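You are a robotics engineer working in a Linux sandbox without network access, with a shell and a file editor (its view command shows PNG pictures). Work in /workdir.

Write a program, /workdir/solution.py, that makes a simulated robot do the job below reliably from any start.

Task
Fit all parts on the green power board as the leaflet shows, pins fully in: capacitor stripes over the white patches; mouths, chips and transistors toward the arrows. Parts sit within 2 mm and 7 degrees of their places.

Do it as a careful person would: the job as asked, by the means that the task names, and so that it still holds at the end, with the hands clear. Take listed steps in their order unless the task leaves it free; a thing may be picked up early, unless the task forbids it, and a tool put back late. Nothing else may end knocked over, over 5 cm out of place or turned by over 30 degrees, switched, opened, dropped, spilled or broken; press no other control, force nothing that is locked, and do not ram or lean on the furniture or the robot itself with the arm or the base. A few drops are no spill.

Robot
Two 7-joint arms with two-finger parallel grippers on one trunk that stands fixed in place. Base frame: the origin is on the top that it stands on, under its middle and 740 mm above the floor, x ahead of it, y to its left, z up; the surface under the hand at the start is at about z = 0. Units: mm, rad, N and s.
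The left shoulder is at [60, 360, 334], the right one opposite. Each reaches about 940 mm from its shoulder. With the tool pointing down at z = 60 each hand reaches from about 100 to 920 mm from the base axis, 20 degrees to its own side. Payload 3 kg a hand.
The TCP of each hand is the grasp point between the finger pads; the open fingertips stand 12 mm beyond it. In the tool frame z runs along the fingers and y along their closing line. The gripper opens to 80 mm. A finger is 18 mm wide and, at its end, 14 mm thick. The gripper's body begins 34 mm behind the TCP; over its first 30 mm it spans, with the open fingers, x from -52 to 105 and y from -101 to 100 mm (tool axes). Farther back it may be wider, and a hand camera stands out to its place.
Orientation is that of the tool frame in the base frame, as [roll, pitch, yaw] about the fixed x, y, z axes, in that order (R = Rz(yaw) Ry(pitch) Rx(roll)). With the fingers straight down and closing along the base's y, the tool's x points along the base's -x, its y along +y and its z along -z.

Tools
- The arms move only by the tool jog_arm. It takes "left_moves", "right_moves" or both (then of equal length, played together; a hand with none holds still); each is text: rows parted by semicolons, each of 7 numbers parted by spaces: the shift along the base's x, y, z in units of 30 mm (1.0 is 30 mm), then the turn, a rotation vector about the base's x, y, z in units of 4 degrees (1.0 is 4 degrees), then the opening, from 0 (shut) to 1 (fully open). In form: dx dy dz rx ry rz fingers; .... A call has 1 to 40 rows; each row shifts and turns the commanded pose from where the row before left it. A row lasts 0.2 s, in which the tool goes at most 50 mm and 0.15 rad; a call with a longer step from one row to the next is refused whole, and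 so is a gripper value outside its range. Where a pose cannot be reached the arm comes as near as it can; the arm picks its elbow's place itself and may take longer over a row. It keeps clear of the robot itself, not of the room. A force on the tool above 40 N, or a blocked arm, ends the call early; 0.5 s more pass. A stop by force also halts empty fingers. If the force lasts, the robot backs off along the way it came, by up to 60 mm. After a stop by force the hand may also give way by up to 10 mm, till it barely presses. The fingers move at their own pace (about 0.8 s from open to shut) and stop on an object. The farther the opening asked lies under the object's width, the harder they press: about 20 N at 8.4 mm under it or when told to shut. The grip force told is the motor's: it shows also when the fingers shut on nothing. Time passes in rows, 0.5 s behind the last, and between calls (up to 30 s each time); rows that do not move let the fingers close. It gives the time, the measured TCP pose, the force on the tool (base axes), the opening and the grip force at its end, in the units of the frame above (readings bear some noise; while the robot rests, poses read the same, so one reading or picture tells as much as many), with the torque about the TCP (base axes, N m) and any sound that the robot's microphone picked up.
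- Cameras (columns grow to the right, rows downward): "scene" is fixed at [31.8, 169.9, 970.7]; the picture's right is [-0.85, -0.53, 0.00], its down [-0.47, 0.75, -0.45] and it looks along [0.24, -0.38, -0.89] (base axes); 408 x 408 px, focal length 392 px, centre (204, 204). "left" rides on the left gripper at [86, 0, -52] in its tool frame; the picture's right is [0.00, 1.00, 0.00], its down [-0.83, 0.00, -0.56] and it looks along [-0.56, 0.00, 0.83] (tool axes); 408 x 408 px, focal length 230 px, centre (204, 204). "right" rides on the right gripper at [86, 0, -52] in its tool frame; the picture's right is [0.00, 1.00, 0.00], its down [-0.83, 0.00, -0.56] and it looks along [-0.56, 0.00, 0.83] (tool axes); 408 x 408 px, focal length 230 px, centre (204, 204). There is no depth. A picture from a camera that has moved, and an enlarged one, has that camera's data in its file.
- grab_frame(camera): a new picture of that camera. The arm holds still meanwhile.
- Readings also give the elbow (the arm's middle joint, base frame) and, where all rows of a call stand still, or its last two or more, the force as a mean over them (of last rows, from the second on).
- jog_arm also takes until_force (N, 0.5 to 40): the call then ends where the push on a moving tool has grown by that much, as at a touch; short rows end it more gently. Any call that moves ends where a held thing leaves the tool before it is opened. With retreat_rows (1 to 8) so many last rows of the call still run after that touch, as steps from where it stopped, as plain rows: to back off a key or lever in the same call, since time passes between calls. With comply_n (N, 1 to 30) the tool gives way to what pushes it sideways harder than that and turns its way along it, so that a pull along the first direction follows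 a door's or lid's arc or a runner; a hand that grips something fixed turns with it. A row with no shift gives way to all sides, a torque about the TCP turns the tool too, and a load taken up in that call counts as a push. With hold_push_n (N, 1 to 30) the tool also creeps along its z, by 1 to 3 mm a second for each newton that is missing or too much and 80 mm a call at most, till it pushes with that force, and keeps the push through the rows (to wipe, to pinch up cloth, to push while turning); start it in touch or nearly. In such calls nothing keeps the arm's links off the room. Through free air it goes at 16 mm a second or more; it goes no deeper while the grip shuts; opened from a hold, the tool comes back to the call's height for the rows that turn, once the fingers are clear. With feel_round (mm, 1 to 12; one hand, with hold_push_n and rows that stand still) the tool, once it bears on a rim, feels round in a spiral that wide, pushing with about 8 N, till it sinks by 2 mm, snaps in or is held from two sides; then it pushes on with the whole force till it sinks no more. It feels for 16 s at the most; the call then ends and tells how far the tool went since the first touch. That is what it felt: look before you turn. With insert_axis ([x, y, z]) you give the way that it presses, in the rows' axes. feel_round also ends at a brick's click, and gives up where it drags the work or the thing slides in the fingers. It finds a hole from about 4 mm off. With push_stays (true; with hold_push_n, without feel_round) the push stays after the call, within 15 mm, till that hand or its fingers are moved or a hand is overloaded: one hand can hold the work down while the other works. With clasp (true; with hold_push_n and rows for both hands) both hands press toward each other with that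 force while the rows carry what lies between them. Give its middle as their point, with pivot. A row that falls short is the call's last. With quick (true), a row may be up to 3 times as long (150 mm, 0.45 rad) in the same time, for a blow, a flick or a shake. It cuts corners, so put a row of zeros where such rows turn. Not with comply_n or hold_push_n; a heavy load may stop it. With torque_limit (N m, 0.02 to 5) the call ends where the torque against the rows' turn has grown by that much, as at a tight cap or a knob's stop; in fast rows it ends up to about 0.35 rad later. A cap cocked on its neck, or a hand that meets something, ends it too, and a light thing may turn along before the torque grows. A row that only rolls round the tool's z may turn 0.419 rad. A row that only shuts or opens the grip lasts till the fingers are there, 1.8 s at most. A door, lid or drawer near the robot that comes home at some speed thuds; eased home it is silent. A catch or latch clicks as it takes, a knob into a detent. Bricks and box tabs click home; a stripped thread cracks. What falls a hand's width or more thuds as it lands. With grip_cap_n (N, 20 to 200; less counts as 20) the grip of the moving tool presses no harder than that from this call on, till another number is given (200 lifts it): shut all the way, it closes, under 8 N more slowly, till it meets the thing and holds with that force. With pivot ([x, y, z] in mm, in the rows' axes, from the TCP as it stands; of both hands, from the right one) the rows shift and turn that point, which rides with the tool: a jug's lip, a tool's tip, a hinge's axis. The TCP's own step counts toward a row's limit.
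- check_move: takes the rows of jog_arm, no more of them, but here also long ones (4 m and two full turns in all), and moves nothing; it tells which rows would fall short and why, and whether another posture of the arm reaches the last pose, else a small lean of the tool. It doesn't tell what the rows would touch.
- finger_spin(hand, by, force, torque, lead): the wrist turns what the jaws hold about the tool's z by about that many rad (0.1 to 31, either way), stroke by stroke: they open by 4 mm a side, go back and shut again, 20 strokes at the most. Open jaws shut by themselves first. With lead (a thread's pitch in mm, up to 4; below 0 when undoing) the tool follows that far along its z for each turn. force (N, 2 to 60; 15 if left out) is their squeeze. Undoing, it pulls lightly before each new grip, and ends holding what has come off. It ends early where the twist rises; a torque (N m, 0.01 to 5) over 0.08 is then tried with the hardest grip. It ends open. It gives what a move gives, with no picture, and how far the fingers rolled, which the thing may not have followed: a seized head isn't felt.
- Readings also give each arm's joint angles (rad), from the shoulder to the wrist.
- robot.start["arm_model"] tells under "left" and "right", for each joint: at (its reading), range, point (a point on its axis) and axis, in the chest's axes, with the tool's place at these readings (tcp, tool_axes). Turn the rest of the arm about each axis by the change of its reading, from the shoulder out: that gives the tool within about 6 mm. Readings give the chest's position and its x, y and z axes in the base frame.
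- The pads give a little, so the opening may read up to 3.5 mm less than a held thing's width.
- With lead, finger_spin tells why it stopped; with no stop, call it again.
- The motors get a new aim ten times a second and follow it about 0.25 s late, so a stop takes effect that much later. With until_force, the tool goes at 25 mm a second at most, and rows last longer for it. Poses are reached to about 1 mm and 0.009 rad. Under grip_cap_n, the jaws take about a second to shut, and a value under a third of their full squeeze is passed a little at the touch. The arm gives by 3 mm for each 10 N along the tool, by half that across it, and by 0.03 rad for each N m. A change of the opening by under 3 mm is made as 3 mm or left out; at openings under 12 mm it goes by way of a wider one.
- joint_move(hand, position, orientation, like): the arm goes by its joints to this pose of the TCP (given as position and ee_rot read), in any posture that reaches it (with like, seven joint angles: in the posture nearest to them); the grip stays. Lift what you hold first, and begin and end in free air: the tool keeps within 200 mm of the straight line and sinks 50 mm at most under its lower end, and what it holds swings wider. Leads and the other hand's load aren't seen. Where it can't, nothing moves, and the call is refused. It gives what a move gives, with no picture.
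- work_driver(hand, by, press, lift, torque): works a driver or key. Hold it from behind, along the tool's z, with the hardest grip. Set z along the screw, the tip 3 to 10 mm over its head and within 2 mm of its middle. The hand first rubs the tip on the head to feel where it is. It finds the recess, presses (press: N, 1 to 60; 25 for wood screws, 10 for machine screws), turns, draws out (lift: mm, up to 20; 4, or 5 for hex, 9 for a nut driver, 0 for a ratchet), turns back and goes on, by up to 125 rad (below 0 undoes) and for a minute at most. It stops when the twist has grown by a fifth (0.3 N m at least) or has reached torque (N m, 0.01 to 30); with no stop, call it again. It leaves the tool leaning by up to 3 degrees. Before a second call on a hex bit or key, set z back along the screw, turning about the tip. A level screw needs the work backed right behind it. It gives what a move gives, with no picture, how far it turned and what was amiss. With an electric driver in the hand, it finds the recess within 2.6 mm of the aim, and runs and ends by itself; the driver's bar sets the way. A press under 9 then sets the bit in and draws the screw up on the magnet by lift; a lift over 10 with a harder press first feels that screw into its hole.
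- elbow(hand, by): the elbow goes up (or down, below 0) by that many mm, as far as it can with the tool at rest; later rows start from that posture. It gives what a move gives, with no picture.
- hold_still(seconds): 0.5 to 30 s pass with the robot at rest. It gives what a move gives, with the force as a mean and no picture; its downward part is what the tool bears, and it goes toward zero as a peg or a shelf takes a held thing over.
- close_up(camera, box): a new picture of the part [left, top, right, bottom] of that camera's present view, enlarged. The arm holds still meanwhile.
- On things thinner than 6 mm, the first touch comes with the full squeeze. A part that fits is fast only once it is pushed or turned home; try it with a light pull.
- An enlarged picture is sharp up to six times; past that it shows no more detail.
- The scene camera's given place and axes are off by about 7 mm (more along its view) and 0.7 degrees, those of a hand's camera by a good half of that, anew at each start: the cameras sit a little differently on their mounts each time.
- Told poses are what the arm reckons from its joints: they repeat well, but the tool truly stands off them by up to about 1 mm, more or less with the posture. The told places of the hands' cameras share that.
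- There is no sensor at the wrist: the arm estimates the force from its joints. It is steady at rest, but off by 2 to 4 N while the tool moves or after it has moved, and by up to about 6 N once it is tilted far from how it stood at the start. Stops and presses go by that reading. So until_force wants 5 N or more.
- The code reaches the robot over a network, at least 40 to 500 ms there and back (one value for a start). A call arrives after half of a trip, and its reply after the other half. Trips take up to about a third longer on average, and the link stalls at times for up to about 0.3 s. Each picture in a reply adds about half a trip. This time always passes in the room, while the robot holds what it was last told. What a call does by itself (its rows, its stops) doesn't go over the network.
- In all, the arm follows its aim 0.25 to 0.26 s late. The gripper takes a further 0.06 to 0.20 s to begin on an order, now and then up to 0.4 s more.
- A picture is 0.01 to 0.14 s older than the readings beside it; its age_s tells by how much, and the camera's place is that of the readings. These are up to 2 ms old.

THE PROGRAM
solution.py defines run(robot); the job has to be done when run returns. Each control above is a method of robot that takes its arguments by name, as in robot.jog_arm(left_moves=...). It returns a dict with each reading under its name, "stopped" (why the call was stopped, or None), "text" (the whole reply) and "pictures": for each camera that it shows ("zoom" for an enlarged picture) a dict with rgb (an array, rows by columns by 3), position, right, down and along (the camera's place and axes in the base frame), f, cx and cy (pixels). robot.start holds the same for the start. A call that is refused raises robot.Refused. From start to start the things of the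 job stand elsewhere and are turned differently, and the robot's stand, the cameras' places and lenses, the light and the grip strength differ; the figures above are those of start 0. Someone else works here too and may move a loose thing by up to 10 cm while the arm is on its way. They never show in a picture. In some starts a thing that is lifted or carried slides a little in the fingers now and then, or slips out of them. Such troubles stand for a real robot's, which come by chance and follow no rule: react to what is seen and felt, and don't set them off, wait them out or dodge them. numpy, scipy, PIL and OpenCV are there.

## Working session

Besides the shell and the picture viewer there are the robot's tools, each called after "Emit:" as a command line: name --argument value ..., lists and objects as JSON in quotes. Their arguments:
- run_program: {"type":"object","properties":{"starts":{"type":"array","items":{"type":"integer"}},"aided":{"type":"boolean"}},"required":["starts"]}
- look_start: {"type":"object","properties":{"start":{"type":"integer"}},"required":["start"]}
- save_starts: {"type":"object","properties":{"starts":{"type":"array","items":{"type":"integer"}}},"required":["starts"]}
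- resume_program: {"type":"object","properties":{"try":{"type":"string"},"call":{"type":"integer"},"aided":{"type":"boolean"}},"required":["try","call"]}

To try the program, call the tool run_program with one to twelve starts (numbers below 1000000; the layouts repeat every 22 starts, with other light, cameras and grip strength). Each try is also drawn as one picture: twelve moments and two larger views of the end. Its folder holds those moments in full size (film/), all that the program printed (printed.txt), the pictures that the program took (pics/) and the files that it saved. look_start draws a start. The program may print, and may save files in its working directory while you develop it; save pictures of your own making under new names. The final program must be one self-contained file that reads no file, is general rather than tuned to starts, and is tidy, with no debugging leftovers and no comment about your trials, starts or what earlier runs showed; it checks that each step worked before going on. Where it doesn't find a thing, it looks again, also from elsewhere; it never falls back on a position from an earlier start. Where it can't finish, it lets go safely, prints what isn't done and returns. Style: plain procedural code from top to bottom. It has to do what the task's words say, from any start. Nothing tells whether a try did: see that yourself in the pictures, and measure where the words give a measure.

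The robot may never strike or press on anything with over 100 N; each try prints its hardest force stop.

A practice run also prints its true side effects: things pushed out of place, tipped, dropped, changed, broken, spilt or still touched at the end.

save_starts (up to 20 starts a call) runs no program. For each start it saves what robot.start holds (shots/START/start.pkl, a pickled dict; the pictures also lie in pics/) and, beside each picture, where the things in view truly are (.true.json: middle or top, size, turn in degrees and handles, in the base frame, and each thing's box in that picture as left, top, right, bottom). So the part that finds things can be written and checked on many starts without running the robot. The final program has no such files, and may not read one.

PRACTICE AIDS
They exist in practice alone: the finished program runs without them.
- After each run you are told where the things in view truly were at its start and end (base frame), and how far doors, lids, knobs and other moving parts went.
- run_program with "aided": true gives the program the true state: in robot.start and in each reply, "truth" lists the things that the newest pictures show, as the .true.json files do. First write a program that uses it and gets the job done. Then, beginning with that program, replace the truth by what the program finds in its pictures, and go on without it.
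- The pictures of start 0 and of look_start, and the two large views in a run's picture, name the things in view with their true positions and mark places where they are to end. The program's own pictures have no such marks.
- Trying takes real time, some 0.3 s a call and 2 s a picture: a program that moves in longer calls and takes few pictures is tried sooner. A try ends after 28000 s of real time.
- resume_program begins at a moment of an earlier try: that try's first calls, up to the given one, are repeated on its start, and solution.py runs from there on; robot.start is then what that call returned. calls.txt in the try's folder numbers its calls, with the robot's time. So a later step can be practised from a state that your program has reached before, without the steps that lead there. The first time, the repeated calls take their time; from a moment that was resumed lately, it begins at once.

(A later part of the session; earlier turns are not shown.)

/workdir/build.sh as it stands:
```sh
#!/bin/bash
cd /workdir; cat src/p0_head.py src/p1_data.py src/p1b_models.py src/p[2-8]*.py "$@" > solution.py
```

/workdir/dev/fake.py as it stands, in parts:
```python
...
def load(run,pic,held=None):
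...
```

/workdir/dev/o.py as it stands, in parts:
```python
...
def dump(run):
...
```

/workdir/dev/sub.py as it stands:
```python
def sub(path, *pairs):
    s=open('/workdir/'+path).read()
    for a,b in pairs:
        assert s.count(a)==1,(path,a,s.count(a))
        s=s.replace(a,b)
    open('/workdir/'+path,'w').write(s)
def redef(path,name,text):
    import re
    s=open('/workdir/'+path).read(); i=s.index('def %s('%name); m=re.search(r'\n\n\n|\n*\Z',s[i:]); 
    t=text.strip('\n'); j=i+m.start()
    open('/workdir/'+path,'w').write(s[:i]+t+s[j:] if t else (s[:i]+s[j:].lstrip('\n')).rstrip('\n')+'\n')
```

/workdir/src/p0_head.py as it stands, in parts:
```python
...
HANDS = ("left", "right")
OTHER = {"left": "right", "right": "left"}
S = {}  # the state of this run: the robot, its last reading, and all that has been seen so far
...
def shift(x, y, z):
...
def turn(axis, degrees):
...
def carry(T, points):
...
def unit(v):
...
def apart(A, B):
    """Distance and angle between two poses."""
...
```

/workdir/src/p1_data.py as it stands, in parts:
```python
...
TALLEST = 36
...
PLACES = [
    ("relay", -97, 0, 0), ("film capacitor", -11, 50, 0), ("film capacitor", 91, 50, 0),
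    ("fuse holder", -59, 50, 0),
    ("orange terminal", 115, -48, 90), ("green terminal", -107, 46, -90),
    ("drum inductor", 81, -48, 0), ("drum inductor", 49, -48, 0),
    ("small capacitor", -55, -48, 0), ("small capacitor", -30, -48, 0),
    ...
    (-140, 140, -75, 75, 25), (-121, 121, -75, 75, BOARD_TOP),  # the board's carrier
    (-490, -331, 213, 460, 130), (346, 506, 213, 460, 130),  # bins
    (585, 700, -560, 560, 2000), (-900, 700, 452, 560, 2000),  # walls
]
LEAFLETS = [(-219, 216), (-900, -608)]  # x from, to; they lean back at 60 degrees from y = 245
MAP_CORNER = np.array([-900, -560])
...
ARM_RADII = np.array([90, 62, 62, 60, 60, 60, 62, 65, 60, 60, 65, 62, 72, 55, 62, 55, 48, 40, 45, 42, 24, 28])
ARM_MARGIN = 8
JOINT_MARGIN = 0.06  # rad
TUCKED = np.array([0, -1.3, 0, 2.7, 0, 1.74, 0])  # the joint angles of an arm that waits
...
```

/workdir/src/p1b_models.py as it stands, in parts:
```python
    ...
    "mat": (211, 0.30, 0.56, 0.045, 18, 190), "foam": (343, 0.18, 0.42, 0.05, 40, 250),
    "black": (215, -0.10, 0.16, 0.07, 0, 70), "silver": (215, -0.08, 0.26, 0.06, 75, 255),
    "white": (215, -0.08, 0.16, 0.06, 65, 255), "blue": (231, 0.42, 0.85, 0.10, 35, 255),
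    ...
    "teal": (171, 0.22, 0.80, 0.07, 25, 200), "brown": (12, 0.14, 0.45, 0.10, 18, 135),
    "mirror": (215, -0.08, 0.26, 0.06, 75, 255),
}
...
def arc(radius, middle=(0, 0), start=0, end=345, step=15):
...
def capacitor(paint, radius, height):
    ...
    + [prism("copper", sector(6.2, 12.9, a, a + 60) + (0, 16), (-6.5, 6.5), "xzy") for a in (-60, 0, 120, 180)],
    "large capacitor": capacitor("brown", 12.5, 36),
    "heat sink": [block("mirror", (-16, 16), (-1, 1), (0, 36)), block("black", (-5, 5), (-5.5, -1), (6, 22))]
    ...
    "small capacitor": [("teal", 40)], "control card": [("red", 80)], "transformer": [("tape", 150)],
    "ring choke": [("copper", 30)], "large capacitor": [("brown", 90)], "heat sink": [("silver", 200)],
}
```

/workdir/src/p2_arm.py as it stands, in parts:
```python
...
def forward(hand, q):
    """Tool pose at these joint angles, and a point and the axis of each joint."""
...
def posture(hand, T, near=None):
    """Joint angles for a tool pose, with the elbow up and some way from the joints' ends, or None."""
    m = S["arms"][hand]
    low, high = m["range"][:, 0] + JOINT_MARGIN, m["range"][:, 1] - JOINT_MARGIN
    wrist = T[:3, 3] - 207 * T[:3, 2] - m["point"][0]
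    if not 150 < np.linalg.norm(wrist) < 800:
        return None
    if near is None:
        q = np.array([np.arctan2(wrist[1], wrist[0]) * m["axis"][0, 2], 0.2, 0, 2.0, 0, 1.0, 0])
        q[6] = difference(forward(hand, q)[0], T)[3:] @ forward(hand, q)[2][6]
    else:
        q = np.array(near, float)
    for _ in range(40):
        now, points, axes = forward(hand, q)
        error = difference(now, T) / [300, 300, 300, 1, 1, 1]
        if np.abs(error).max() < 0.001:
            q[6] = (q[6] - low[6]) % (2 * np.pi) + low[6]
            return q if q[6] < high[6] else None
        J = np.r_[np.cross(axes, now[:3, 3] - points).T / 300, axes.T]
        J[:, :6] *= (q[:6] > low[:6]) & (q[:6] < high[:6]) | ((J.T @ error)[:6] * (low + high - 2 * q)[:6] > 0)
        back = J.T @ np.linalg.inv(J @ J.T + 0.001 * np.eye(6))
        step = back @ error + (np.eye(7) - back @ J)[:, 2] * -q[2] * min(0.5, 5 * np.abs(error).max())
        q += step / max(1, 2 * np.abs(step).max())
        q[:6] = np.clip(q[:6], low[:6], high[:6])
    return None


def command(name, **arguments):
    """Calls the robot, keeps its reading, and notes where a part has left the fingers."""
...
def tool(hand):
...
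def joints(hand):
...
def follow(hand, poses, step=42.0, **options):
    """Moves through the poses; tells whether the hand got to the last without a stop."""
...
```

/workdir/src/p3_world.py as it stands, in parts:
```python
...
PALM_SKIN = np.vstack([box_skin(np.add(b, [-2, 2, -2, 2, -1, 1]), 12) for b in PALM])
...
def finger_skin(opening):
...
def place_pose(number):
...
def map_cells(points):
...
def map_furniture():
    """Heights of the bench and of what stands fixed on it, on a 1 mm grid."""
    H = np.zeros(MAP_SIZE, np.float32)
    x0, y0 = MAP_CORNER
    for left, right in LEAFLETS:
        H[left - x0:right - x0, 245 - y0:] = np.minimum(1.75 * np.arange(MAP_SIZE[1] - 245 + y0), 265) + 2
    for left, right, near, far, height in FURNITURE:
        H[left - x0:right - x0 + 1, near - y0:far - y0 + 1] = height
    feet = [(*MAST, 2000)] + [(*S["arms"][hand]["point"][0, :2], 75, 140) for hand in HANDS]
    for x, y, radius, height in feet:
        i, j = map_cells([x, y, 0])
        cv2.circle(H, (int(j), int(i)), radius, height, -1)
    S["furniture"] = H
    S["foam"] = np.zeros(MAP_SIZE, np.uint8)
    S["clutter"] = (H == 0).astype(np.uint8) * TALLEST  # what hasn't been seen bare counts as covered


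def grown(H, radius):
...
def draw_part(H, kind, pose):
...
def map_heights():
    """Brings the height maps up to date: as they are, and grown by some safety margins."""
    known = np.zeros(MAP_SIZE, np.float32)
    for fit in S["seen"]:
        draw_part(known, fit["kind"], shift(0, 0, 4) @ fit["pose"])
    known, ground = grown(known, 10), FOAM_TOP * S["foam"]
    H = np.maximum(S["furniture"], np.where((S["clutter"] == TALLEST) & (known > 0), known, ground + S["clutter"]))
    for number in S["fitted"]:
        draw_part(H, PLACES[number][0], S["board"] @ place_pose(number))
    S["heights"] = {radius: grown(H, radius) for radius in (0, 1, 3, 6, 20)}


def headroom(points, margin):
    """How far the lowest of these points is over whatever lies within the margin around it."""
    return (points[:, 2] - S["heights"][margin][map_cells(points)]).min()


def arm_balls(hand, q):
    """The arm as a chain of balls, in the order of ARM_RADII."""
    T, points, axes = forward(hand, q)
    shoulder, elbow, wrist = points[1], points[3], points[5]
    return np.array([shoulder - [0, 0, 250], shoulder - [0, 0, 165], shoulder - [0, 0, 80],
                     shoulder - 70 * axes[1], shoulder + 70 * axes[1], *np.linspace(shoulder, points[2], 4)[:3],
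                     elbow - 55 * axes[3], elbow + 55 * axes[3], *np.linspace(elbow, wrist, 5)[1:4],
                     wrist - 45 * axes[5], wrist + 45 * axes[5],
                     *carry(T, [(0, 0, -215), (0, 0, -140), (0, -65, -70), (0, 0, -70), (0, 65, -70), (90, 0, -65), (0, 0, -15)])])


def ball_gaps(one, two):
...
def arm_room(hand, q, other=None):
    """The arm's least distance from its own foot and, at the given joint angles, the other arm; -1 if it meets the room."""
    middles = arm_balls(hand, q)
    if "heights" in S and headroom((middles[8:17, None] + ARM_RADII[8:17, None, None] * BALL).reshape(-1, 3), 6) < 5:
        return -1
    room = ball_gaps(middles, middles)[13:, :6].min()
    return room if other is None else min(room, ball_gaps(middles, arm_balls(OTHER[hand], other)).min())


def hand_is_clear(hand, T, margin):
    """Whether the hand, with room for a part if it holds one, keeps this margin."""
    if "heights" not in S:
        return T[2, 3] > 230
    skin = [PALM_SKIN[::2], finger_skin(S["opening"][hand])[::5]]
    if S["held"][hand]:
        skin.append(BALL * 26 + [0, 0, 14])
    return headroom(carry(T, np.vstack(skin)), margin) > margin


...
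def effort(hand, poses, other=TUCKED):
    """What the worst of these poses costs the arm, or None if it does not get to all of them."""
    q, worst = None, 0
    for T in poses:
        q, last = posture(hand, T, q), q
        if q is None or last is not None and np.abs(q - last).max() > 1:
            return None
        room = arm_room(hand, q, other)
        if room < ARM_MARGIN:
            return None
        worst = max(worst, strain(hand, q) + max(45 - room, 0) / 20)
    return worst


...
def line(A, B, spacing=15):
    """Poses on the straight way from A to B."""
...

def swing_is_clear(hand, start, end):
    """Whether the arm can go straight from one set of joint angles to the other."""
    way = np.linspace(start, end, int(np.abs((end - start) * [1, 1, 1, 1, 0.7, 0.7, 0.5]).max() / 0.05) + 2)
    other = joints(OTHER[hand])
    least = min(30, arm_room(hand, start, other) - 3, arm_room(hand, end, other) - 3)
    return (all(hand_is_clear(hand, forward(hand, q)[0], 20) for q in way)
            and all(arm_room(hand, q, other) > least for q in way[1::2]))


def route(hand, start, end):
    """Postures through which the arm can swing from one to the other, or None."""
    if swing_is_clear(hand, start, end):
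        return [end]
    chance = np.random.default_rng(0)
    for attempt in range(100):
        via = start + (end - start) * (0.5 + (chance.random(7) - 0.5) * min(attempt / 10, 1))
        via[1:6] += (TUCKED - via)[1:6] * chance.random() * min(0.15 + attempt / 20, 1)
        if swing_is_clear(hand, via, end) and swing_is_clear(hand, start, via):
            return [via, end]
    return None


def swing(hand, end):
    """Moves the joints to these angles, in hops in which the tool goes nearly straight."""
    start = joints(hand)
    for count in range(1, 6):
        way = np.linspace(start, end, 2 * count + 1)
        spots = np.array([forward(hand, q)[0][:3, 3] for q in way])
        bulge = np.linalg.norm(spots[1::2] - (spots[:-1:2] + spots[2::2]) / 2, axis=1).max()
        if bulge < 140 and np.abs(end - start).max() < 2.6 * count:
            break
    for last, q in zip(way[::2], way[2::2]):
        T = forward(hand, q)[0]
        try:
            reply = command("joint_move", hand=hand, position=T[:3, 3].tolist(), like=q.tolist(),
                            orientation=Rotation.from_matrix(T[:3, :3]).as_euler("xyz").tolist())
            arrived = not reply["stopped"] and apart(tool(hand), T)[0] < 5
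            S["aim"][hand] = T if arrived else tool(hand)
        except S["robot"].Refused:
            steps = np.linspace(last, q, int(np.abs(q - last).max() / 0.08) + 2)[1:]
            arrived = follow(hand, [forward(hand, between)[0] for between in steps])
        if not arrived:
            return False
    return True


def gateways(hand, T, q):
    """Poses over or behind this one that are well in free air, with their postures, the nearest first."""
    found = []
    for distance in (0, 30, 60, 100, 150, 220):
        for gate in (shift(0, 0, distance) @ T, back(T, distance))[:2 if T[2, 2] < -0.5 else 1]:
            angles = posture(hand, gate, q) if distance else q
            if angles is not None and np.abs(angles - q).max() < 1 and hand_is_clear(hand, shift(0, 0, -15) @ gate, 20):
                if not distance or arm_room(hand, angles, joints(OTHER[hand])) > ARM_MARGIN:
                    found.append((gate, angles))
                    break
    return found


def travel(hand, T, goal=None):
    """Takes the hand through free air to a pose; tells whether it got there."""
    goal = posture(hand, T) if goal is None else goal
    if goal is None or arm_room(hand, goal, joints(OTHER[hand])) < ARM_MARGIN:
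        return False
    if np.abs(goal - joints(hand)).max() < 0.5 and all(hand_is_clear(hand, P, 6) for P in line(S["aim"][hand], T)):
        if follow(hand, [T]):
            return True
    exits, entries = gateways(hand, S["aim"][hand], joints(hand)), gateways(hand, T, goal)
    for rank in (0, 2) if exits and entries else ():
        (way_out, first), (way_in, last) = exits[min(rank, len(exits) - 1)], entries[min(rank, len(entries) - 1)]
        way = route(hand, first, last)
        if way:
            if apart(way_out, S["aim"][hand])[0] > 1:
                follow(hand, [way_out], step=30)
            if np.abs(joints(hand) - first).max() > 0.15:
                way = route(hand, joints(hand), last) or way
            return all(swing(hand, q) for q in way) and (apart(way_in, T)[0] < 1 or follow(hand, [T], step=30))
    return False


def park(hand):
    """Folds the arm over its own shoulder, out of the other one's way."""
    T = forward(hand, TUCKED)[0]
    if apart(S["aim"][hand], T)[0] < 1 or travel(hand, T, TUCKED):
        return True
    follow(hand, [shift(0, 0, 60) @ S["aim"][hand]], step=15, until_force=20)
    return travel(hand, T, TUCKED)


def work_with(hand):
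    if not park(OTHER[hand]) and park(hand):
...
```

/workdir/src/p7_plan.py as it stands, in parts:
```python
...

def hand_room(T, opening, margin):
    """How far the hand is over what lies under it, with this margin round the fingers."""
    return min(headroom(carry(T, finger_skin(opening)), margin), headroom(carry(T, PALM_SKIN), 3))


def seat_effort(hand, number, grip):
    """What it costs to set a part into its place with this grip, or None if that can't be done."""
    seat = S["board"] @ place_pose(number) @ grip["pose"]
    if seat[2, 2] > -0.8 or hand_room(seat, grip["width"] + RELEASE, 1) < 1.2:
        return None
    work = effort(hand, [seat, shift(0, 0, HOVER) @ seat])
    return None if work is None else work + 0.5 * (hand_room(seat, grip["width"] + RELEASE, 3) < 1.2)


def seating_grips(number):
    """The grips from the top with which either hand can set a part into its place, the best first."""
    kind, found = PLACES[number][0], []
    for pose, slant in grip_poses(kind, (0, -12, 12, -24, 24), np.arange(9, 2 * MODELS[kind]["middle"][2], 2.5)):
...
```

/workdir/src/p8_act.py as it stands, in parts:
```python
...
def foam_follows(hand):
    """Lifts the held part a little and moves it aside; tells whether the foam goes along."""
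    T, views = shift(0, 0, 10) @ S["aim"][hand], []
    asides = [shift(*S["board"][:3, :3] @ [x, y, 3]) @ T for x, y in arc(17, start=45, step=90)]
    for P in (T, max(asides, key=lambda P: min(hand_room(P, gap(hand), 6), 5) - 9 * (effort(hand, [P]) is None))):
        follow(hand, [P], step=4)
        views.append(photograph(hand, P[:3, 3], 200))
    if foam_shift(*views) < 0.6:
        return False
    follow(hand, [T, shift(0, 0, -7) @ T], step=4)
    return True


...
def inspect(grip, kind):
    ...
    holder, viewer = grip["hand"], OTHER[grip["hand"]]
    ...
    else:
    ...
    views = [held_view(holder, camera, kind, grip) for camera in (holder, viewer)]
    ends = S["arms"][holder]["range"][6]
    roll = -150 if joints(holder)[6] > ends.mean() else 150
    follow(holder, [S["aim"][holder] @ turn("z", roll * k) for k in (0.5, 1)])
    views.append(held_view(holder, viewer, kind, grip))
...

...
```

Emit:
run_program --starts '[0,22]'

```text
start 0: the program ran to its end; ended at 45 s after 344 calls; force stops 0; side effects: none; picture: runs/026_start0/film.png
truly, at the start (base frame, mm): fuse holder middle [494.0, -488.0, 6.0], turned 4.0 degrees; yellow film capacitor middle [496.0, -360.0, 6.0], turned 97.0 degrees; yellow film capacitor middle [88.0, -196.0, 6.0], turned 30.0 degrees; blue relay middle [503.0, 39.0, 7.0], turned -52.0 degrees; green terminal middle [164.0, 80.0, 7.0], turned 70.0 degrees; orange terminal middle [222.0, -332.0, 7.0], turned 40.0 degrees; drum inductor middle [540.0, -577.0, 9.0], turned 44.0 degrees; drum inductor middle [184.0, -426.0, 9.0], turned -37.0 degrees; small capacitor middle [214.0, -791.0, 8.0], turned -111.0 degrees; small capacitor middle [183.0, -217.0, 8.0], turned 68.0 degrees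; small capacitor middle [417.0, -277.0, 8.0], turned -106.0 degrees; small capacitor middle [414.0, 62.0, 8.0], turned -179.0 degrees; ring choke middle [222.0, -182.0, 17.0], turned -169.0 degrees; large transformer middle [189.0, -752.0, 18.0], turned -99.0 degrees; large capacitor middle [520.0, -97.0, 12.0], turned 110.0 degrees; large capacitor middle [188.0, -670.0, 13.0], turned 22.0 degrees
truly, at the end (base frame, mm): fuse holder middle [494.0, -488.0, 6.0], turned 4.0 degrees; yellow film capacitor middle [496.0, -360.0, 6.0], turned 97.0 degrees; yellow film capacitor middle [88.0, -196.0, 6.0], turned 30.0 degrees; blue relay middle [503.0, 39.0, 7.0], turned -52.0 degrees; green terminal middle [164.0, 80.0, 7.0], turned 70.0 degrees; orange terminal middle [222.0, -332.0, 7.0], turned 40.0 degrees; drum inductor middle [540.0, -577.0, 9.0], turned 44.0 degrees; drum inductor middle [184.0, -426.0, 9.0], turned -37.0 degrees; small capacitor middle [214.0, -791.0, 8.0], turned -111.0 degrees; small capacitor middle [183.0, -217.0, 8.0], turned 68.0 degrees; small capacitor middle [417.0, -277.0, 8.0], turned -106.0 degrees; small capacitor middle [414.0, 62.0, 8.0], turned -179.0 degrees; ring choke middle [222.0, -182.0, 17.0], turned -169.0 degrees; large transformer middle [189.0, -752.0, 18.0], turned -99.0 degrees; large capacitor middle [520.0, -97.0, 12.0], turned 110.0 degrees; large capacitor middle [188.0, -670.0, 13.0], turned 22.0 degrees
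334

start 22: the program ran to its end; ended at 57 s after 340 calls; force stops 0; side effects: none; picture: runs/026_start22/film.png
truly, at the start (base frame, mm): fuse holder middle [494.0, -488.0, 6.0], turned 4.0 degrees; yellow film capacitor middle [496.0, -360.0, 6.0], turned 97.0 degrees; yellow film capacitor middle [88.0, -196.0, 6.0], turned 30.0 degrees; blue relay middle [503.0, 39.0, 7.0], turned -52.0 degrees; green terminal middle [164.0, 80.0, 7.0], turned 70.0 degrees; orange terminal middle [222.0, -332.0, 7.0], turned 40.0 degrees; drum inductor middle [540.0, -577.0, 9.0], turned 44.0 degrees; drum inductor middle [184.0, -426.0, 9.0], turned -37.0 degrees; small capacitor middle [214.0, -791.0, 8.0], turned -111.0 degrees; small capacitor middle [183.0, -217.0, 8.0], turned 68.0 degrees; small capacitor middle [417.0, -277.0, 8.0], turned -106.0 degrees; small capacitor middle [414.0, 62.0, 8.0], turned -179.0 degrees; ring choke middle [222.0, -182.0, 17.0], turned -169.0 degrees; large transformer middle [189.0, -752.0, 18.0], turned -99.0 degrees; red control card middle [119.0, -459.0, 4.0], turned 122.0 degrees; large capacitor middle [520.0, -97.0, 12.0], turned 110.0 degrees
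truly, at the end (base frame, mm): fuse holder middle [494.0, -488.0, 6.0], turned 4.0 degrees; yellow film capacitor middle [496.0, -360.0, 6.0], turned 97.0 degrees; yellow film capacitor middle [88.0, -196.0, 6.0], turned 30.0 degrees; blue relay middle [503.0, 39.0, 7.0], turned -52.0 degrees; green terminal middle [164.0, 80.0, 7.0], turned 70.0 degrees; orange terminal middle [222.0, -332.0, 7.0], turned 40.0 degrees; drum inductor middle [540.0, -577.0, 9.0], turned 44.0 degrees; small capacitor middle [183.0, -217.0, 8.0], turned 68.0 degrees; small capacitor middle [417.0, -277.0, 8.0], turned -106.0 degrees; small capacitor middle [414.0, 62.0, 8.0], turned -179.0 degrees; ring choke middle [222.0, -182.0, 17.0], turned -169.0 degrees; large transformer middle [189.0, -752.0, 18.0], turned -99.0 degrees; large capacitor middle [520.0, -97.0, 12.0], turned 110.0 degrees; large capacitor middle [188.0, -670.0, 13.0], turned 22.0 degrees; heat sink middle [464.0, -213.0, 7.0], turned 134.0 degrees; heat sink middle [179.0, -346.0, 7.0], turned -9.0 degrees
331
```

```bash
cd /workdir; python3 - <<'EOF'
import pickle,glob,re,collections
O=[]
for f in glob.glob('runs/026_*/probe.pkl'): O+=pickle.load(open(f,'rb'))[1]
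print(len(O)); C=collections.Counter((h,re.sub(r'[-\d.]+','#',t)[-150:]) for h,T,q,t in O)
for k,v in C.most_common(7): print(v,k)
print([t for h,T,q,t in O if 'body' in t][3][:600])
EOF
```

```text
665
170 ('right', 'every row is in reach')
158 ('right', "'s body; short by # mm and # rad; no clear posture reaches the last pose from here; it does with the tool turned by [#, #, #] rad about the base axes)")
125 ('left', "'s body; short by # mm and # rad; no clear posture reaches the last pose from here; it does with the tool turned by [#, #, #] rad about the base axes)")
81 ('left', 'every row is in reach')
29 ('left', 'her arm; short by # mm and # rad; no clear posture reaches the last pose from here; it does with the tool turned by [#, #, #] rad about the base axes)')
20 ('right', 'oulder); short by # mm and # rad; no clear posture reaches the last pose from here; it does with the tool turned by [#, #, #] rad about the base axes)')
17 ('left', 'short: row #, #, #, #, #, #, #, # (row #: the arm would meet the other arm; short by # mm and # rad; no clear posture reaches the last pose from here)')
left hand would fall short: row 8 (row 8: the arm would meet the robot's body; short by 10.0 mm and 0.0 rad; no clear posture reaches the last pose from here; it does with the tool turned by [-0.122, 0.175, 0.14] rad about the base axes)
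```

```bash
cd /workdir && cat > /tmp/t8.py <<'EOF'
exec(open('/workdir/dev/load.py').read())
import re
O=[]
for f in glob.glob('runs/026_*/probe.pkl'): a,o=pickle.load(open(f,'rb')); O+=o; S['arms']=a
base=S['arms']['right']['point'][0]; print(base, S['arms']['left']['point'][0])
R=[]
for h,T,q,t in O:
    ok='every row' in t or 'no clear posture' not in t; m=re.search(r'short by ([\d.]+) mm',t); last_only=bool(re.search(r'short: row 8 ',t))
    hand=carry(T,np.vstack([PALM_SKIN,finger_skin(40)])); d=np.linalg.norm((hand-base)[:,:2],axis=1)
    low=hand[:,2]<140
    fing=np.linalg.norm((carry(T,finger_skin(40))-base)[:,:2],axis=1).min()
    pal=carry(T,PALM_SKIN[np.abs(PALM_SKIN[:,0])<23]); pal=np.linalg.norm((pal-base)[:,:2],axis=1).min()
    cam=np.linalg.norm((carry(T,PALM_SKIN[PALM_SKIN[:,0]>60])-base)[:,:2],axis=1).min()
    R.append((h,ok,float(m.group(1)) if m else 0,last_only,arm_room(h,q,TUCKED),fing,pal,cam,np.linalg.norm((T[:3,3]-base)[:2]),np.degrees(np.arctan2(*(T[:3,3]-base)[1::-1])),'body' in t,'other arm' in t))
for h in HANDS:
    X=np.array([r[1:] for r in R if r[0]==h],float); ok=X[:,0]>0
    print(h,len(X),ok.sum())
    for name,c,bins in (('room',3,(-25,-10,0,8,15,22,30,40,55,200)),('tcp r',7,(95,110,120,130,140,150,165,180,200)),('fing',4,(50,90,100,110,120,130,140,200)),('palm',5,(0,80,90,100,110,120,135,200))):
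        print('  ',name,' '.join('%d:%d/%d'%(a,(ok&(X[:,c]>=a)&(X[:,c]<b)).sum(),((X[:,c]>=a)&(X[:,c]<b)).sum()) for a,b in zip(bins,bins[1:])))
    print('  nearest ok (room,fing,palm,cam,r,az):',X[ok][np.argsort(X[ok][:,7])[:6],3:9].round().astype(int).tolist())
pickle.dump((O,R),open('/tmp/probe.pkl','wb'))
EOF
python3 /tmp/t8.py
```

```text
[  60.24 -360.08  334.1 ] [ 59.96 359.92 334.1 ]
left 286 99
   room -25:0/87 -10:0/45 0:5/32 8:8/25 15:12/17 22:17/21 30:16/16 40:18/18 55:23/25
   tcp r 95:0/6 110:0/5 120:0/11 130:3/22 140:9/27 150:17/40 165:22/65 180:48/110
   fing 50:0/12 90:0/9 100:0/21 110:8/30 120:10/39 130:11/46 140:70/129
   palm 0:0/70 80:0/36 90:6/26 100:12/26 110:9/24 120:15/30 135:56/73
  nearest ok (room,fing,palm,cam,r,az): [[27, 115, 122, 212, 135, 48], [24, 114, 121, 212, 136, 19], [31, 120, 128, 216, 137, 31], [23, 115, 118, 212, 141, 39], [11, 128, 149, 91, 142, 27], [4, 111, 103, 87, 143, -15]]
right 379 191
   room -25:0/74 -10:1/57 0:11/44 8:13/30 15:34/37 22:26/26 30:36/36 40:35/35 55:35/40
   tcp r 95:0/22 110:0/16 120:2/31 130:7/34 140:16/38 150:35/57 165:46/64 180:85/116
   fing 50:0/29 90:2/25 100:7/36 110:10/38 120:20/47 130:31/58 140:121/146
   palm 0:1/55 80:6/33 90:16/36 100:14/41 110:18/38 120:25/49 135:109/124
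  nearest ok (room,fing,palm,cam,r,az): [[6, 100, 122, 81, 125, -47], [0, 101, 119, 75, 127, -88], [11, 105, 127, 86, 131, -65], [14, 99, 107, 91, 132, 81], [10, 107, 120, 86, 136, -32], [17, 102, 98, 100, 137, -41]]
```

```bash
cd /workdir && cat > /tmp/t9.py <<'EOF'
exec(open('/workdir/dev/load.py').read())
from scipy.optimize import minimize, differential_evolution
O,R=pickle.load(open('/tmp/probe.pkl','rb')); S['arms']=pickle.load(open('runs/026_start0/probe.pkl','rb'))[0]
base=S['arms']['right']['point'][0]*[1,1,0]
sel=[i for i,r in enumerate(R) if (r[1] or r[11]) and r[4]<60]
Ts=np.array([O[i][1] for i in sel]); ok=np.array([R[i][1] for i in sel]); short=np.array([R[i][2]*R[i][3] for i in sel])
def gaps(x):
    zp,yp,rp,xc,zc,rc,zf,rf,rw,zb,dx,r1,yf=x
    P=np.array([(0,-yp,zp),(0,0,zp),(0,yp,zp),(xc,0,zc),(0,yf,zf),(0,-yf,zf),(0,0,-140),(0,0,-215)]); r=np.array([rp,rp,rp,rc,rf,rf,rw,55])
    W=np.einsum('nij,kj->nki',Ts[:,:3,:3],P)+Ts[:,None,:3,3]-base
    d0=np.linalg.norm(W-[dx,0,zb],axis=2)-90; d1=np.linalg.norm(W-np.clip(W[...,2:],120,334)*[0,0,1],axis=2)-r1
    return np.minimum(d0,d1)-r
def loss(x):
    g=gaps(x).min(1); return np.mean(np.minimum(np.logaddexp(0,-np.where(ok,g,-g)/2),5))
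b=[(-110,-30),(30,100),(10,80),(40,110),(-110,-20),(10,80),(-40,12),(0,70),(20,90),(20,120),(-50,20),(40,100),(0,40)]
r=differential_evolution(loss,b,seed=0,maxiter=150,popsize=12,tol=1e-4); x=r.x; g=gaps(x); print(x.round(),r.fun,len(ok),((g.min(1)>0)!=ok).sum(),np.bincount(g.argmin(1)[~ok]))
m=g.min(1); print([(a,ok[(m>=a)&(m<a+3)].sum().item(),((m>=a)&(m<a+3)).sum().item()) for a in range(-12,15,3)])
print([(r[0],round(r[4]),round(r[8]),round(r[9])) for r in R if not r[1] and r[12]][::5])
EOF
timeout 200 python3 /tmp/t9.py
```

```text
[-98.  66.  65. 109. -47.  10.  -0.  27.  87.  98. -50.  59.   3.] 0.0584833596157966 295 8 [ 8  0 25  3  0  0  9]
[(-12, 0, 2), (-9, 1, 5), (-6, 0, 4), (-3, 3, 6), (0, 2, 3), (3, 5, 8), (6, 9, 9), (9, 5, 5), (12, 3, 3)]Traceback (most recent call last):
  File "/tmp/t9.py", line 18, in <module>
    print([(r[0],round(r[4]),round(r[8]),round(r[9])) for r in R if not r[1] and r[12]][::5])
                                                                                 ~^^^^
IndexError: tuple index out of range
```

```bash
cd /workdir && sed -i 's/r\[1\] or r\[11\]/r[1] or r[10]/; s/and r\[12\]/and r[11]/' /tmp/t9.py && timeout 300 python3 /tmp/t9.py
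```

```text
[-57.  78.  37.  96. -54.  21. -34.  56.  78.  80.   3.  47.  22.] 0.15135344591413205 555 36 [65  0 55 76 27 30 52]
[(-12, 0, 27), (-9, 2, 24), (-6, 5, 32), (-3, 12, 30), (0, 14, 23), (3, 10, 15), (6, 21, 22), (9, 21, 21), (12, 22, 22)]
[('left', -17, 135, 93), ('left', 28, 185, 93), ('left', -7, 165, 79), ('left', 21, 153, 85), ('left', -7, 184, 93), ('left', -14, 192, 60), ('left', -13, 180, 65), ('left', -20, 128, 68), ('left', 12, 174, 64), ('left', -12, 129, 84)]
```

```bash
cd /workdir && cat > /tmp/ed.py <<'EOF'
exec(open('/workdir/dev/sub.py').read())
sub('src/p1_data.py',("""    (-490, -331, 213, 460, 130), (346, 506, 213, 460, 130),  # bins
""",""),("LEAFLETS = ","""BINS = [(-407, 330, 2), (423, 330, -2)]  # x, y and turn
BIN = [(-74, 74, -118, 118, 129), (-55, 55, -118, 104, 75)]  # its walls, and its low front and inside
LEAFLETS = """),("ARM_MARGIN = 8\n","""# What the robot keeps clear of its arms' feet: balls round the hand, as x, y, z and radius.
HAND_BALLS = np.array([(0, -78, -57, 37), (0, 0, -57, 37), (0, 78, -57, 37), (96, 0, -54, 21),
                       (0, -22, -34, 56), (0, 22, -34, 56), (0, 0, -140, 78)])
ARM_MARGIN = 3
"""))
sub('src/p2_arm.py',("""        q = np.array(near, float)
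""","""        q = np.array(near, float)
        low, high = np.minimum(low, q - 0.01), np.maximum(high, q + 0.01)
"""))
sub('src/p3_world.py',("""    feet = [""","""    for (x, y, degrees), (*box, height) in itertools.product(BINS, BIN):
        corners = carry(shift(x - x0, y - y0, 0) @ turn("z", degrees), [(a, b, 0) for a in box[:2] for b in box[2:]])
        cv2.fillConvexPoly(H, cv2.convexHull(np.rint(corners[:, 1::-1]).astype(np.int32)), height)
    feet = ["""),
("""    H = np.maximum(S["furniture"], np.where((S["clutter"] == TALLEST) & (known > 0), known, ground + S["clutter"]))
    for number in S["fitted"]:
        draw_part(H, PLACES[number][0], S["board"] @ place_pose(number))
    S["heights"] = {radius: grown(H, radius) for radius in (0, 1, 3, 6, 20)}
""","""    fixed = np.maximum(S["furniture"], ground)
    for number in S["fitted"]:
        draw_part(fixed, PLACES[number][0], S["board"] @ place_pose(number))
    H = np.maximum(fixed, np.where((S["clutter"] == TALLEST) & (known > 0), known, ground + S["clutter"]))
    S["heights"] = {radius: grown(H, radius) for radius in (0, 1, 3, 6, 20)}
    S["heights"]["fixed"] = grown(fixed, 2)
"""),
("""def arm_balls(hand, q):
    \"\"\"The arm as a chain of balls, in the order of ARM_RADII.\"\"\"
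    T, points, axes = forward(hand, q)
""",'''def hand_room(T, opening, margin):
    """How far the hand is over what lies under it, with this margin round the fingers."""
    return min(headroom(carry(T, finger_skin(opening)), margin),
               headroom(carry(T, PALM_SKIN), margin if margin == "fixed" else 3))


def foot_room(T):
    """How far a hand at this pose is from where the robot would stop it before the foot of either arm."""
    balls = carry(T, HAND_BALLS[:, :3])[:, None] - [S["arms"][hand]["point"][0] * [1, 1, 0] for hand in HANDS]
    foot = np.linalg.norm(balls - [3, 0, 80], axis=2) - 90
    column = np.linalg.norm(balls - np.clip(balls, [0, 0, 120], [0, 0, 334]), axis=2) - 47
    return (np.minimum(foot, column) - HAND_BALLS[:, 3:]).min()


def arm_balls(T, points, axes):
    """The arm as a chain of balls, in the order of ARM_RADII."""
'''),
("""    middles = arm_balls(hand, q)
""","""    T, points, axes = forward(hand, q)
    middles = arm_balls(T, points, axes)
"""),
("""    room = ball_gaps(middles, middles)[13:, :6].min()
    return room if other is None else min(room, ball_gaps(middles, arm_balls(OTHER[hand], other)).min())
""","""    room = min(ball_gaps(middles, middles)[13:, :6].min(), foot_room(T) - 1)
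    return room if other is None else min(room, ball_gaps(middles, arm_balls(*forward(OTHER[hand], other))).min())
"""),
("""    q, worst = None, 0
    for T in poses:
""","""    if min(map(foot_room, poses)) < ARM_MARGIN:
        return None
    q, worst = None, 0
    for T in poses:
"""))
redef('src/p7_plan.py','hand_room','')
redef('src/p3_world.py','swing_is_clear','''
def swing_is_clear(hand, start, end, least):
    """Whether the arm can go straight from one set of joint angles to the other, keeping this much room."""
    way = np.linspace(start, end, int(np.abs((end - start) * [1, 1, 1, 1, 0.7, 0.7, 0.5]).max() / 0.05) + 2)
    return (all(hand_is_clear(hand, forward(hand, q)[0], 20) for q in (*way[::-5], *way))
            and all(arm_room(hand, q, joints(OTHER[hand])) > least for q in (*way[::-6], *way[1::2])))
''')
redef('src/p3_world.py','route','''
def route(hand, start, end):
    """Postures through which the arm can swing from one to the other, or None."""
    least = np.clip(min(arm_room(hand, q, joints(OTHER[hand])) for q in (start, end)) - 3, 0, 30)
    if swing_is_clear(hand, start, end, least):
        return [end]
    chance, trees, ends = np.random.default_rng(0), ([[start]], [[end]]), S["arms"][hand]["range"]
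    for attempt in range(150):
        via = start + (end - start) * (0.5 + (chance.random(7) - 0.5) * min(attempt / 10, 1))
        via[1:6] += (TUCKED - via)[1:6] * chance.random() * min(0.15 + attempt / 20, 1)
        via[[1, 3, 5]] += chance.normal(0, 1, 3) * min(attempt / 80, 0.5)
        via = np.clip(via, ends[:, 0] + 0.15, ends[:, 1] - 0.15)
        if max(arm_balls(*forward(hand, via))[:, 2]) > 800 or not swing_is_clear(hand, via, via, least):
            continue
        ways = [next((way for way in tree if swing_is_clear(hand, way[-1], via, least)), None) for tree in trees]
        if all(ways):
            return ways[0][1:] + [via] + ways[1][::-1]
        for tree, way in zip(trees, ways):
            if way and len(tree) < 5 and attempt > 15:
                tree.append(way + [via])
    return None


def hops(hand, start, end):
    """Postures on the straight way between which the tool neither sags nor bulges much."""
    spots = np.array([forward(hand, q)[0][:3, 3] for q in np.linspace(start, end, 9)])
    bulge = np.linalg.norm(spots - np.linspace(spots[0], spots[-1], 9), axis=1).max()
    if bulge < 140 and spots[:, 2].min() > spots[[0, -1], 2].min() - 30 and np.abs(end - start).max() < 2.6:
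        return [end]
    return hops(hand, start, (start + end) / 2) + hops(hand, (start + end) / 2, end)
''')
redef('src/p3_world.py','swing','''
def swing(hand, end):
    """Moves the joints to these angles; tells whether the arm got there."""
    for q in hops(hand, joints(hand), end):
        T = forward(hand, q)[0]
        try:
            reply = command("joint_move", hand=hand, position=T[:3, 3].tolist(), like=q.tolist(),
                            orientation=Rotation.from_matrix(T[:3, :3]).as_euler("xyz").tolist())
            arrived = not reply["stopped"] and apart(tool(hand), T)[0] < 5
            S["aim"][hand] = T if arrived else tool(hand)
        except S["robot"].Refused:
            steps = np.linspace(joints(hand), q, int(np.abs(q - joints(hand)).max() / 0.08) + 2)[1:]
            arrived = follow(hand, [forward(hand, between)[0] for between in steps])
        if not arrived or np.abs(joints(hand) - q).max() > 0.7:
            return False
    return True
''')
redef('src/p3_world.py','gateways','''
def gateways(hand, T, q):
    """Poses in free air from which the hand can come straight to this one, with their postures, the best first."""
    opening, found = S["opening"][hand], []
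    least_room, least_foot = min(hand_room(T, opening, 1), 1) - 1, min(foot_room(T), ARM_MARGIN + 1) - 1
    ways = [(0, 0, 1), -T[:3, 2]] + [(x, y, 0.6) for x, y in arc(0.8, start=0, step=45, end=315)]
    for distance, (index, way) in itertools.product((0, 30, 60, 100, 150, 220), enumerate(ways)):
        gate = shift(*np.multiply(way, distance)) @ T
        if index and not distance or any(distance == d for _, d, _, _ in found) and index > 1:
            continue
        if not (hand_is_clear(hand, shift(0, 0, -15) @ gate, 20)
                and all(foot_room(P) > least_foot and hand_room(P, opening, 1) > least_room for P in line(T, gate))):
            continue
        angles = posture(hand, gate, q) if distance else q
        room = -1 if angles is None or np.abs(angles - q).max() > 1 else arm_room(hand, angles, joints(OTHER[hand]))
        if room > ARM_MARGIN:
            found.append((distance + 40 * (index > 1) + 8 * max(28 - room, 0), distance, gate, angles))
        if sum(cost < distance + 1 for cost, *_ in found) > 2:
            break
    return [(gate, angles) for _, _, gate, angles in sorted(found, key=lambda item: item[0])]
''')
redef('src/p3_world.py','travel','''
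def travel(hand, T, goal=None):
    """Takes the hand through free air to a pose; tells whether it got there."""
    goal, held = posture(hand, T) if goal is None else goal, S["held"][hand]
    if goal is None or arm_room(hand, goal, joints(OTHER[hand])) < ARM_MARGIN:
        return False
    if np.abs(goal - joints(hand)).max() < 0.5 and all(hand_is_clear(hand, P, 6) for P in line(S["aim"][hand], T)):
        if follow(hand, [T]):
            return True
    entries = gateways(hand, T, goal)
    for rank in (0, 1, 2):
        exits = gateways(hand, S["aim"][hand], joints(hand))
        if not (exits and entries) or S["held"][hand] != held:
            break
        (way_out, first), (way_in, last) = exits[min(rank, len(exits) - 1)], entries[min(rank, len(entries) - 1)]
        way = route(hand, first, last)
        if way and apart(way_out, S["aim"][hand])[0] > 1:
            way = follow(hand, [way_out], step=30) and way
            if way and np.abs(joints(hand) - first).max() > 0.15:
                way = route(hand, joints(hand), last)
        if way and all(swing(hand, q) for q in way):
            return apart(way_in, T)[0] < 1 or follow(hand, [T], step=30)
    return False
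''')
redef('src/p3_world.py','park','''
def park(hand):
    """Folds the arm over its own shoulder, out of the other one's way."""
    T = forward(hand, TUCKED)[0]
    if apart(S["aim"][hand], T)[0] < 1 or travel(hand, T, TUCKED):
        return True
    toward = T[:3, 3] + [170, 0, -100] - tool(hand)[:3, 3]
    follow(hand, [shift(0, 0, 50) @ tool(hand), shift(*unit(toward) * 80 + [0, 0, 50]) @ tool(hand)], step=15, until_force=15)
    return travel(hand, T, TUCKED)
''')
sub('src/p8_act.py',("""    ends = S["arms"][holder]["range"][6]
    roll = -150 if joints(holder)[6] > ends.mean() else 150
""","""    roll = np.clip(max(np.degrees(S["arms"][holder]["range"][6] - joints(holder)[6] + [0.3, -0.3]), key=abs), -150, 150)
"""))
sub('src/p1b_models.py',('"black": (215, -0.10, 0.16, 0.07, 0, 70)','"black": (215, -0.10, 0.16, 0.07, 0, 95)'),
('''    "mirror": (215''','''    "sleeve": (12, 0.04, 0.45, 0.09, 18, 145), "mirror": (215'''),('capacitor("brown", 12.5','capacitor("sleeve", 12.5'),('"large capacitor": [("brown", 90)]','"large capacitor": [("brown", 90), ("silver", 180)]'))
EOF
python3 /tmp/ed.py; grep -n "^def arc" -A4 src/p1b_models.py; grep -n "MIRROR =" src/*.py; cat dev/r1.py | cut -c1-220; grep -h "take_hold -> False" runs/025_*/log.txt | awk '{print length($0)-length(gensub(/^[ 0-9]*/,"",1,$0))}' 2>/dev/null | sort | uniq -c; grep -c "take_hold -> False" runs/025_start*/log.txt | tr '\n' ' '; grep -h -c "seatable -> None" runs/025_start*/log.txt | tr '\n' ' '; grep -h "measure_held.*None" runs/025_start*/log.txt | wc -l;  grep -h "look_again -> None" runs/025_start*/log.txt | wc -l; grep -h "peck -> False" runs/025_start*/log.txt | wc -l
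```

```text
30:def arc(radius, middle=(0, 0), start=0, end=345, step=15):
31-    turns = np.radians(np.arange(start, end + 1, step))
32-    return np.c_[np.cos(turns), np.sin(turns)] * radius + middle
33-
34-
src/p1b_models.py:16:MIRROR = PAINT_NAMES.index("mirror")
# regression of recognise on the examine pictures of some runs: r1.py KINDS run...
exec(open('/workdir/dev/load.py').read())
kinds=sys.argv[1].split(','); ims=[]
for run in sys.argv[2:]:
    D=dump(run); done=set()
    if cps(run): state(run,0)
    else: world(D)
    for n,p in enumerate(list.__iter__(D['pics'])):
        if p['tag']!='examine' or not p.get('truth'): continue
        for x in p['truth']:
            k=NAMES.get(x['name'],x['name'])
            if 'centre' not in x or not any(a in k for a in kinds) or k not in MODELS or np.linalg.norm((np.array(x['centre'])-p['target'])[:2])>55 or tuple(x['centre']) in done: continue
            done.add(tuple(x['centre'])); v=V(D['pics'][n]); f=recognise(k,v,np.array(x['centre']),16)[0]
            print(run[:3],run[9:],n,k[:9],'d%.1f'%np.linalg.norm(carry(f['pose'],MODELS[k]['middle']-[0,0,2.2])-x['centre']),'t%.0f/%d'%(angle(f['pose'][:3,2],[0,0,1]),x['tilt']),'s%.0f c%.2f e%.2f q%.2f'%(f['score'],f['
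            ims.append(overlay(f,v,150,26))
mont(ims[:32],8)
     89 11
    233 12
runs/025_start22/log.txt:73 runs/025_start23/log.txt:180 runs/025_start24/log.txt:29 runs/025_start25/log.txt:3 runs/025_start26/log.txt:0 runs/025_start27/log.txt:0 runs/025_start28/log.txt:1 runs/025_start29/log.txt:34 runs/025_start30/log.txt:0 runs/025_start31/log.txt:2 runs/025_start32/log.txt:0 0 1 6 2 0 0 2 9 4 11 0 0
150
1
```

```bash
cd /workdir && cat > /tmp/ed.py <<'EOF'
exec(open('/workdir/dev/sub.py').read())
sub('src/p3_world.py',("""    return (points[:, 2] - S["heights"][margin][map_cells(points)]).min()
""","""    return (points[:, 2] - (S["heights"][margin][map_cells(points)] if "heights" in S else 195)).min()
"""),("""    if "heights" not in S:
        return T[2, 3] > 230
""",""),("""    if "heights" in S and headroom((middles""","""    if headroom((middles"""))
EOF
python3 /tmp/ed.py
for s in 22 23 24 29; do grep -B3 "take_hold -> False\|=====" runs/025_start$s/log.txt | awk '/=====/{p=$4} /choose_grip/{g=$6" "$7} /measure_held/{g="taker"} /take_hold -> False/{c[p" "g]++} END{for(k in c) printf "%s:%d; ",k,c[k]}'; echo; done; python3 dev/l.py 23:11:0:14 29:9:0:20 | cut -c1-1000; python3 dev/r1.py large,fuse 025_start25 025_start30 | cut -c5-75 | paste - - | head -20
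```

```text
6 moveR w20+10:1; 17 hand over:3; 18 hand over:1; 17 moveR w20+10:1; 17 moveR w41+6:1; 7 moveR w43+10:9; 6 move w13+10:2; 8 hand over:8; 17 move w13+10:10; 18 move w13+6:1; 18 move w13+10:7; 17 move w13+6:2; 18 moveR w41+7:1; 7 move w13+10:1; 8 move w16+10:1; 6 moveR w43+10:5; 6 moveR w32+10:1; 10 move w16+7:1; 8 taker:16; 6 moveR w44+10:1; 
10 hand over:1; 1 taker:52; 2 taker:4; 9 hand over:1; 10 taker:23; 12 moveR w37+10:2; 11 taker:56; 12 move w2+10:1; 10 move w16+10:2; 11 hand over:1; 8 taker:20; 11 move w16+10:1; 1 hand over:2; 12 pryR w8+6:1; 9 taker:12; 2 hand over:1; 
17 hand over:5; 18 hand over:7; 17 move w13+10:6; 18 moveR w37+6:1; 18 move w13+10:7; 18 move w13+7:3; 
17 hand over:5; 18 hand over:7; 4 moveR w19+10:1; 17 move w13+10:5; 18 move w13+10:16; 
## 23:11:0:14 271
3500 ===== 11 small capacitor | 3502 EX <441 -78 13 t180 s63 c0.87 e0.43 p0.26> p657 | 3502 G {l move w16+10 c4.2 z6 sl180 cl30} | 3506 LA <440 -78 13 t178 s212 c0.87 e0.47 p0.55> p658 | 3506 G {l HO w16+10 c2.5 z-5 sl160 cl-150} | 3510 TH T g14.4/24.7 | 3517 MH [659 660] {l HO w16+10 c2.5 z-6 sl161 cl-151} | 3520 TH F g14.6/24.6 | 3526 MH [661 662] {l HO w16+10 c2.5 z-6 sl161 cl-150} | 3529 TH F g14.6/24.6 | 3536 MH [663 664] {l HO w16+10 c2.5 z-6 sl160 cl-150} | 3539 TH F g14.6/24.7 | 3545 MH [665 666] {l HO w16+10 c2.5 z-6 sl161 cl-149} | 3548 TH F g14.6/24.7
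## 29:9:0:20 202
1568 ===== 9 small capacitor | 1570 EX <438 -158 8 t90 s159 c0.91 e0.47 p0.90> T:d1 dz-0 t90 p320 | 1570 G {r HO w16+10 c2.4 z2 sl75 cl15} | 1574 LA <439 -158 8 t89 s333 c0.89 e0.52 p0.95> T:d1 dz-0 t90 p321 | 1574 G {r HO w16+10 c2.6 z2 sl75 cl15} | 1578 TH T g59.7/14.7 | 1586 MH [322 323] {r HO w16+10 c2.6 z3 sl75 cl13} | 1589 TH T g14.7/14.7 | 1591 hand_over {l seat w16 c1.0 z27 sl12 cl15} g14.7/23.7 p322 | 1601 MH [324 325 326] {l seat w16 c1.0 z26 sl12 cl14} | 1602 travel left (288 -175 104) F | 1602 travel left (283 -152 104) F | 1602 travel left (278 -130 104) F | 1602 travel left (273 -108 104) F | 1602 travel left (273 -108 92) F | 1602 set_in 9 F | 1602 travel left (365 117 160) F | 1602 travel left (406 119 159) F | 1602 travel left (410 120 155) F | 1602 travel left (410 117 163) F
25 53 fuse hold d1.3 t92/90 s196 c0.91 e0.61 q2.14	25 60 fuse hold d1.2 t89/90 s183 c0.88 e0.56 q2.01
25 215 large cap d0.8 t90/90 s287 c0.90 e0.51 q1.91	25 217 large cap d0.9 t90/90 s296 c0.88 e0.55 q1.98
25 228 large cap d1.7 t90/90 s250 c0.81 e0.39 q1.59	25 363 large cap d0.5 t1/0 s181 c0.92 e0.49 q1.90
25 581 large cap d5.5 t8/0 s140 c0.52 e0.45 q1.42	25 612 large cap d0.9 t0/0 s174 c0.91 e0.46 q1.83
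25 639 large cap d0.9 t1/0 s175 c0.91 e0.46 q1.84	30 73 fuse hold d0.6 t92/90 s185 c0.94 e0.48 q1.90
30 83 fuse hold d1.0 t91/107 s135 c0.87 e0.25 q1.38	30 92 large cap d1.9 t51/51 s248 c0.70 e0.44 q1.58
30 106 fuse hold d0.7 t92/90 s189 c0.95 e0.50 q1.95	30 372 large cap d1.4 t1/0 s170 c0.93 e0.41 q1.76
30 373 large cap d1.2 t0/0 s175 c0.88 e0.49 q1.86	30 377 large cap d0.8 t1/0 s165 c0.92 e0.39 q1.70
30 411 large cap d0.5 t0/0 s157 c0.89 e0.37 q1.62	30 611 large cap d0.8 t91/90 s297 c0.91 e0.52 q1.96
```

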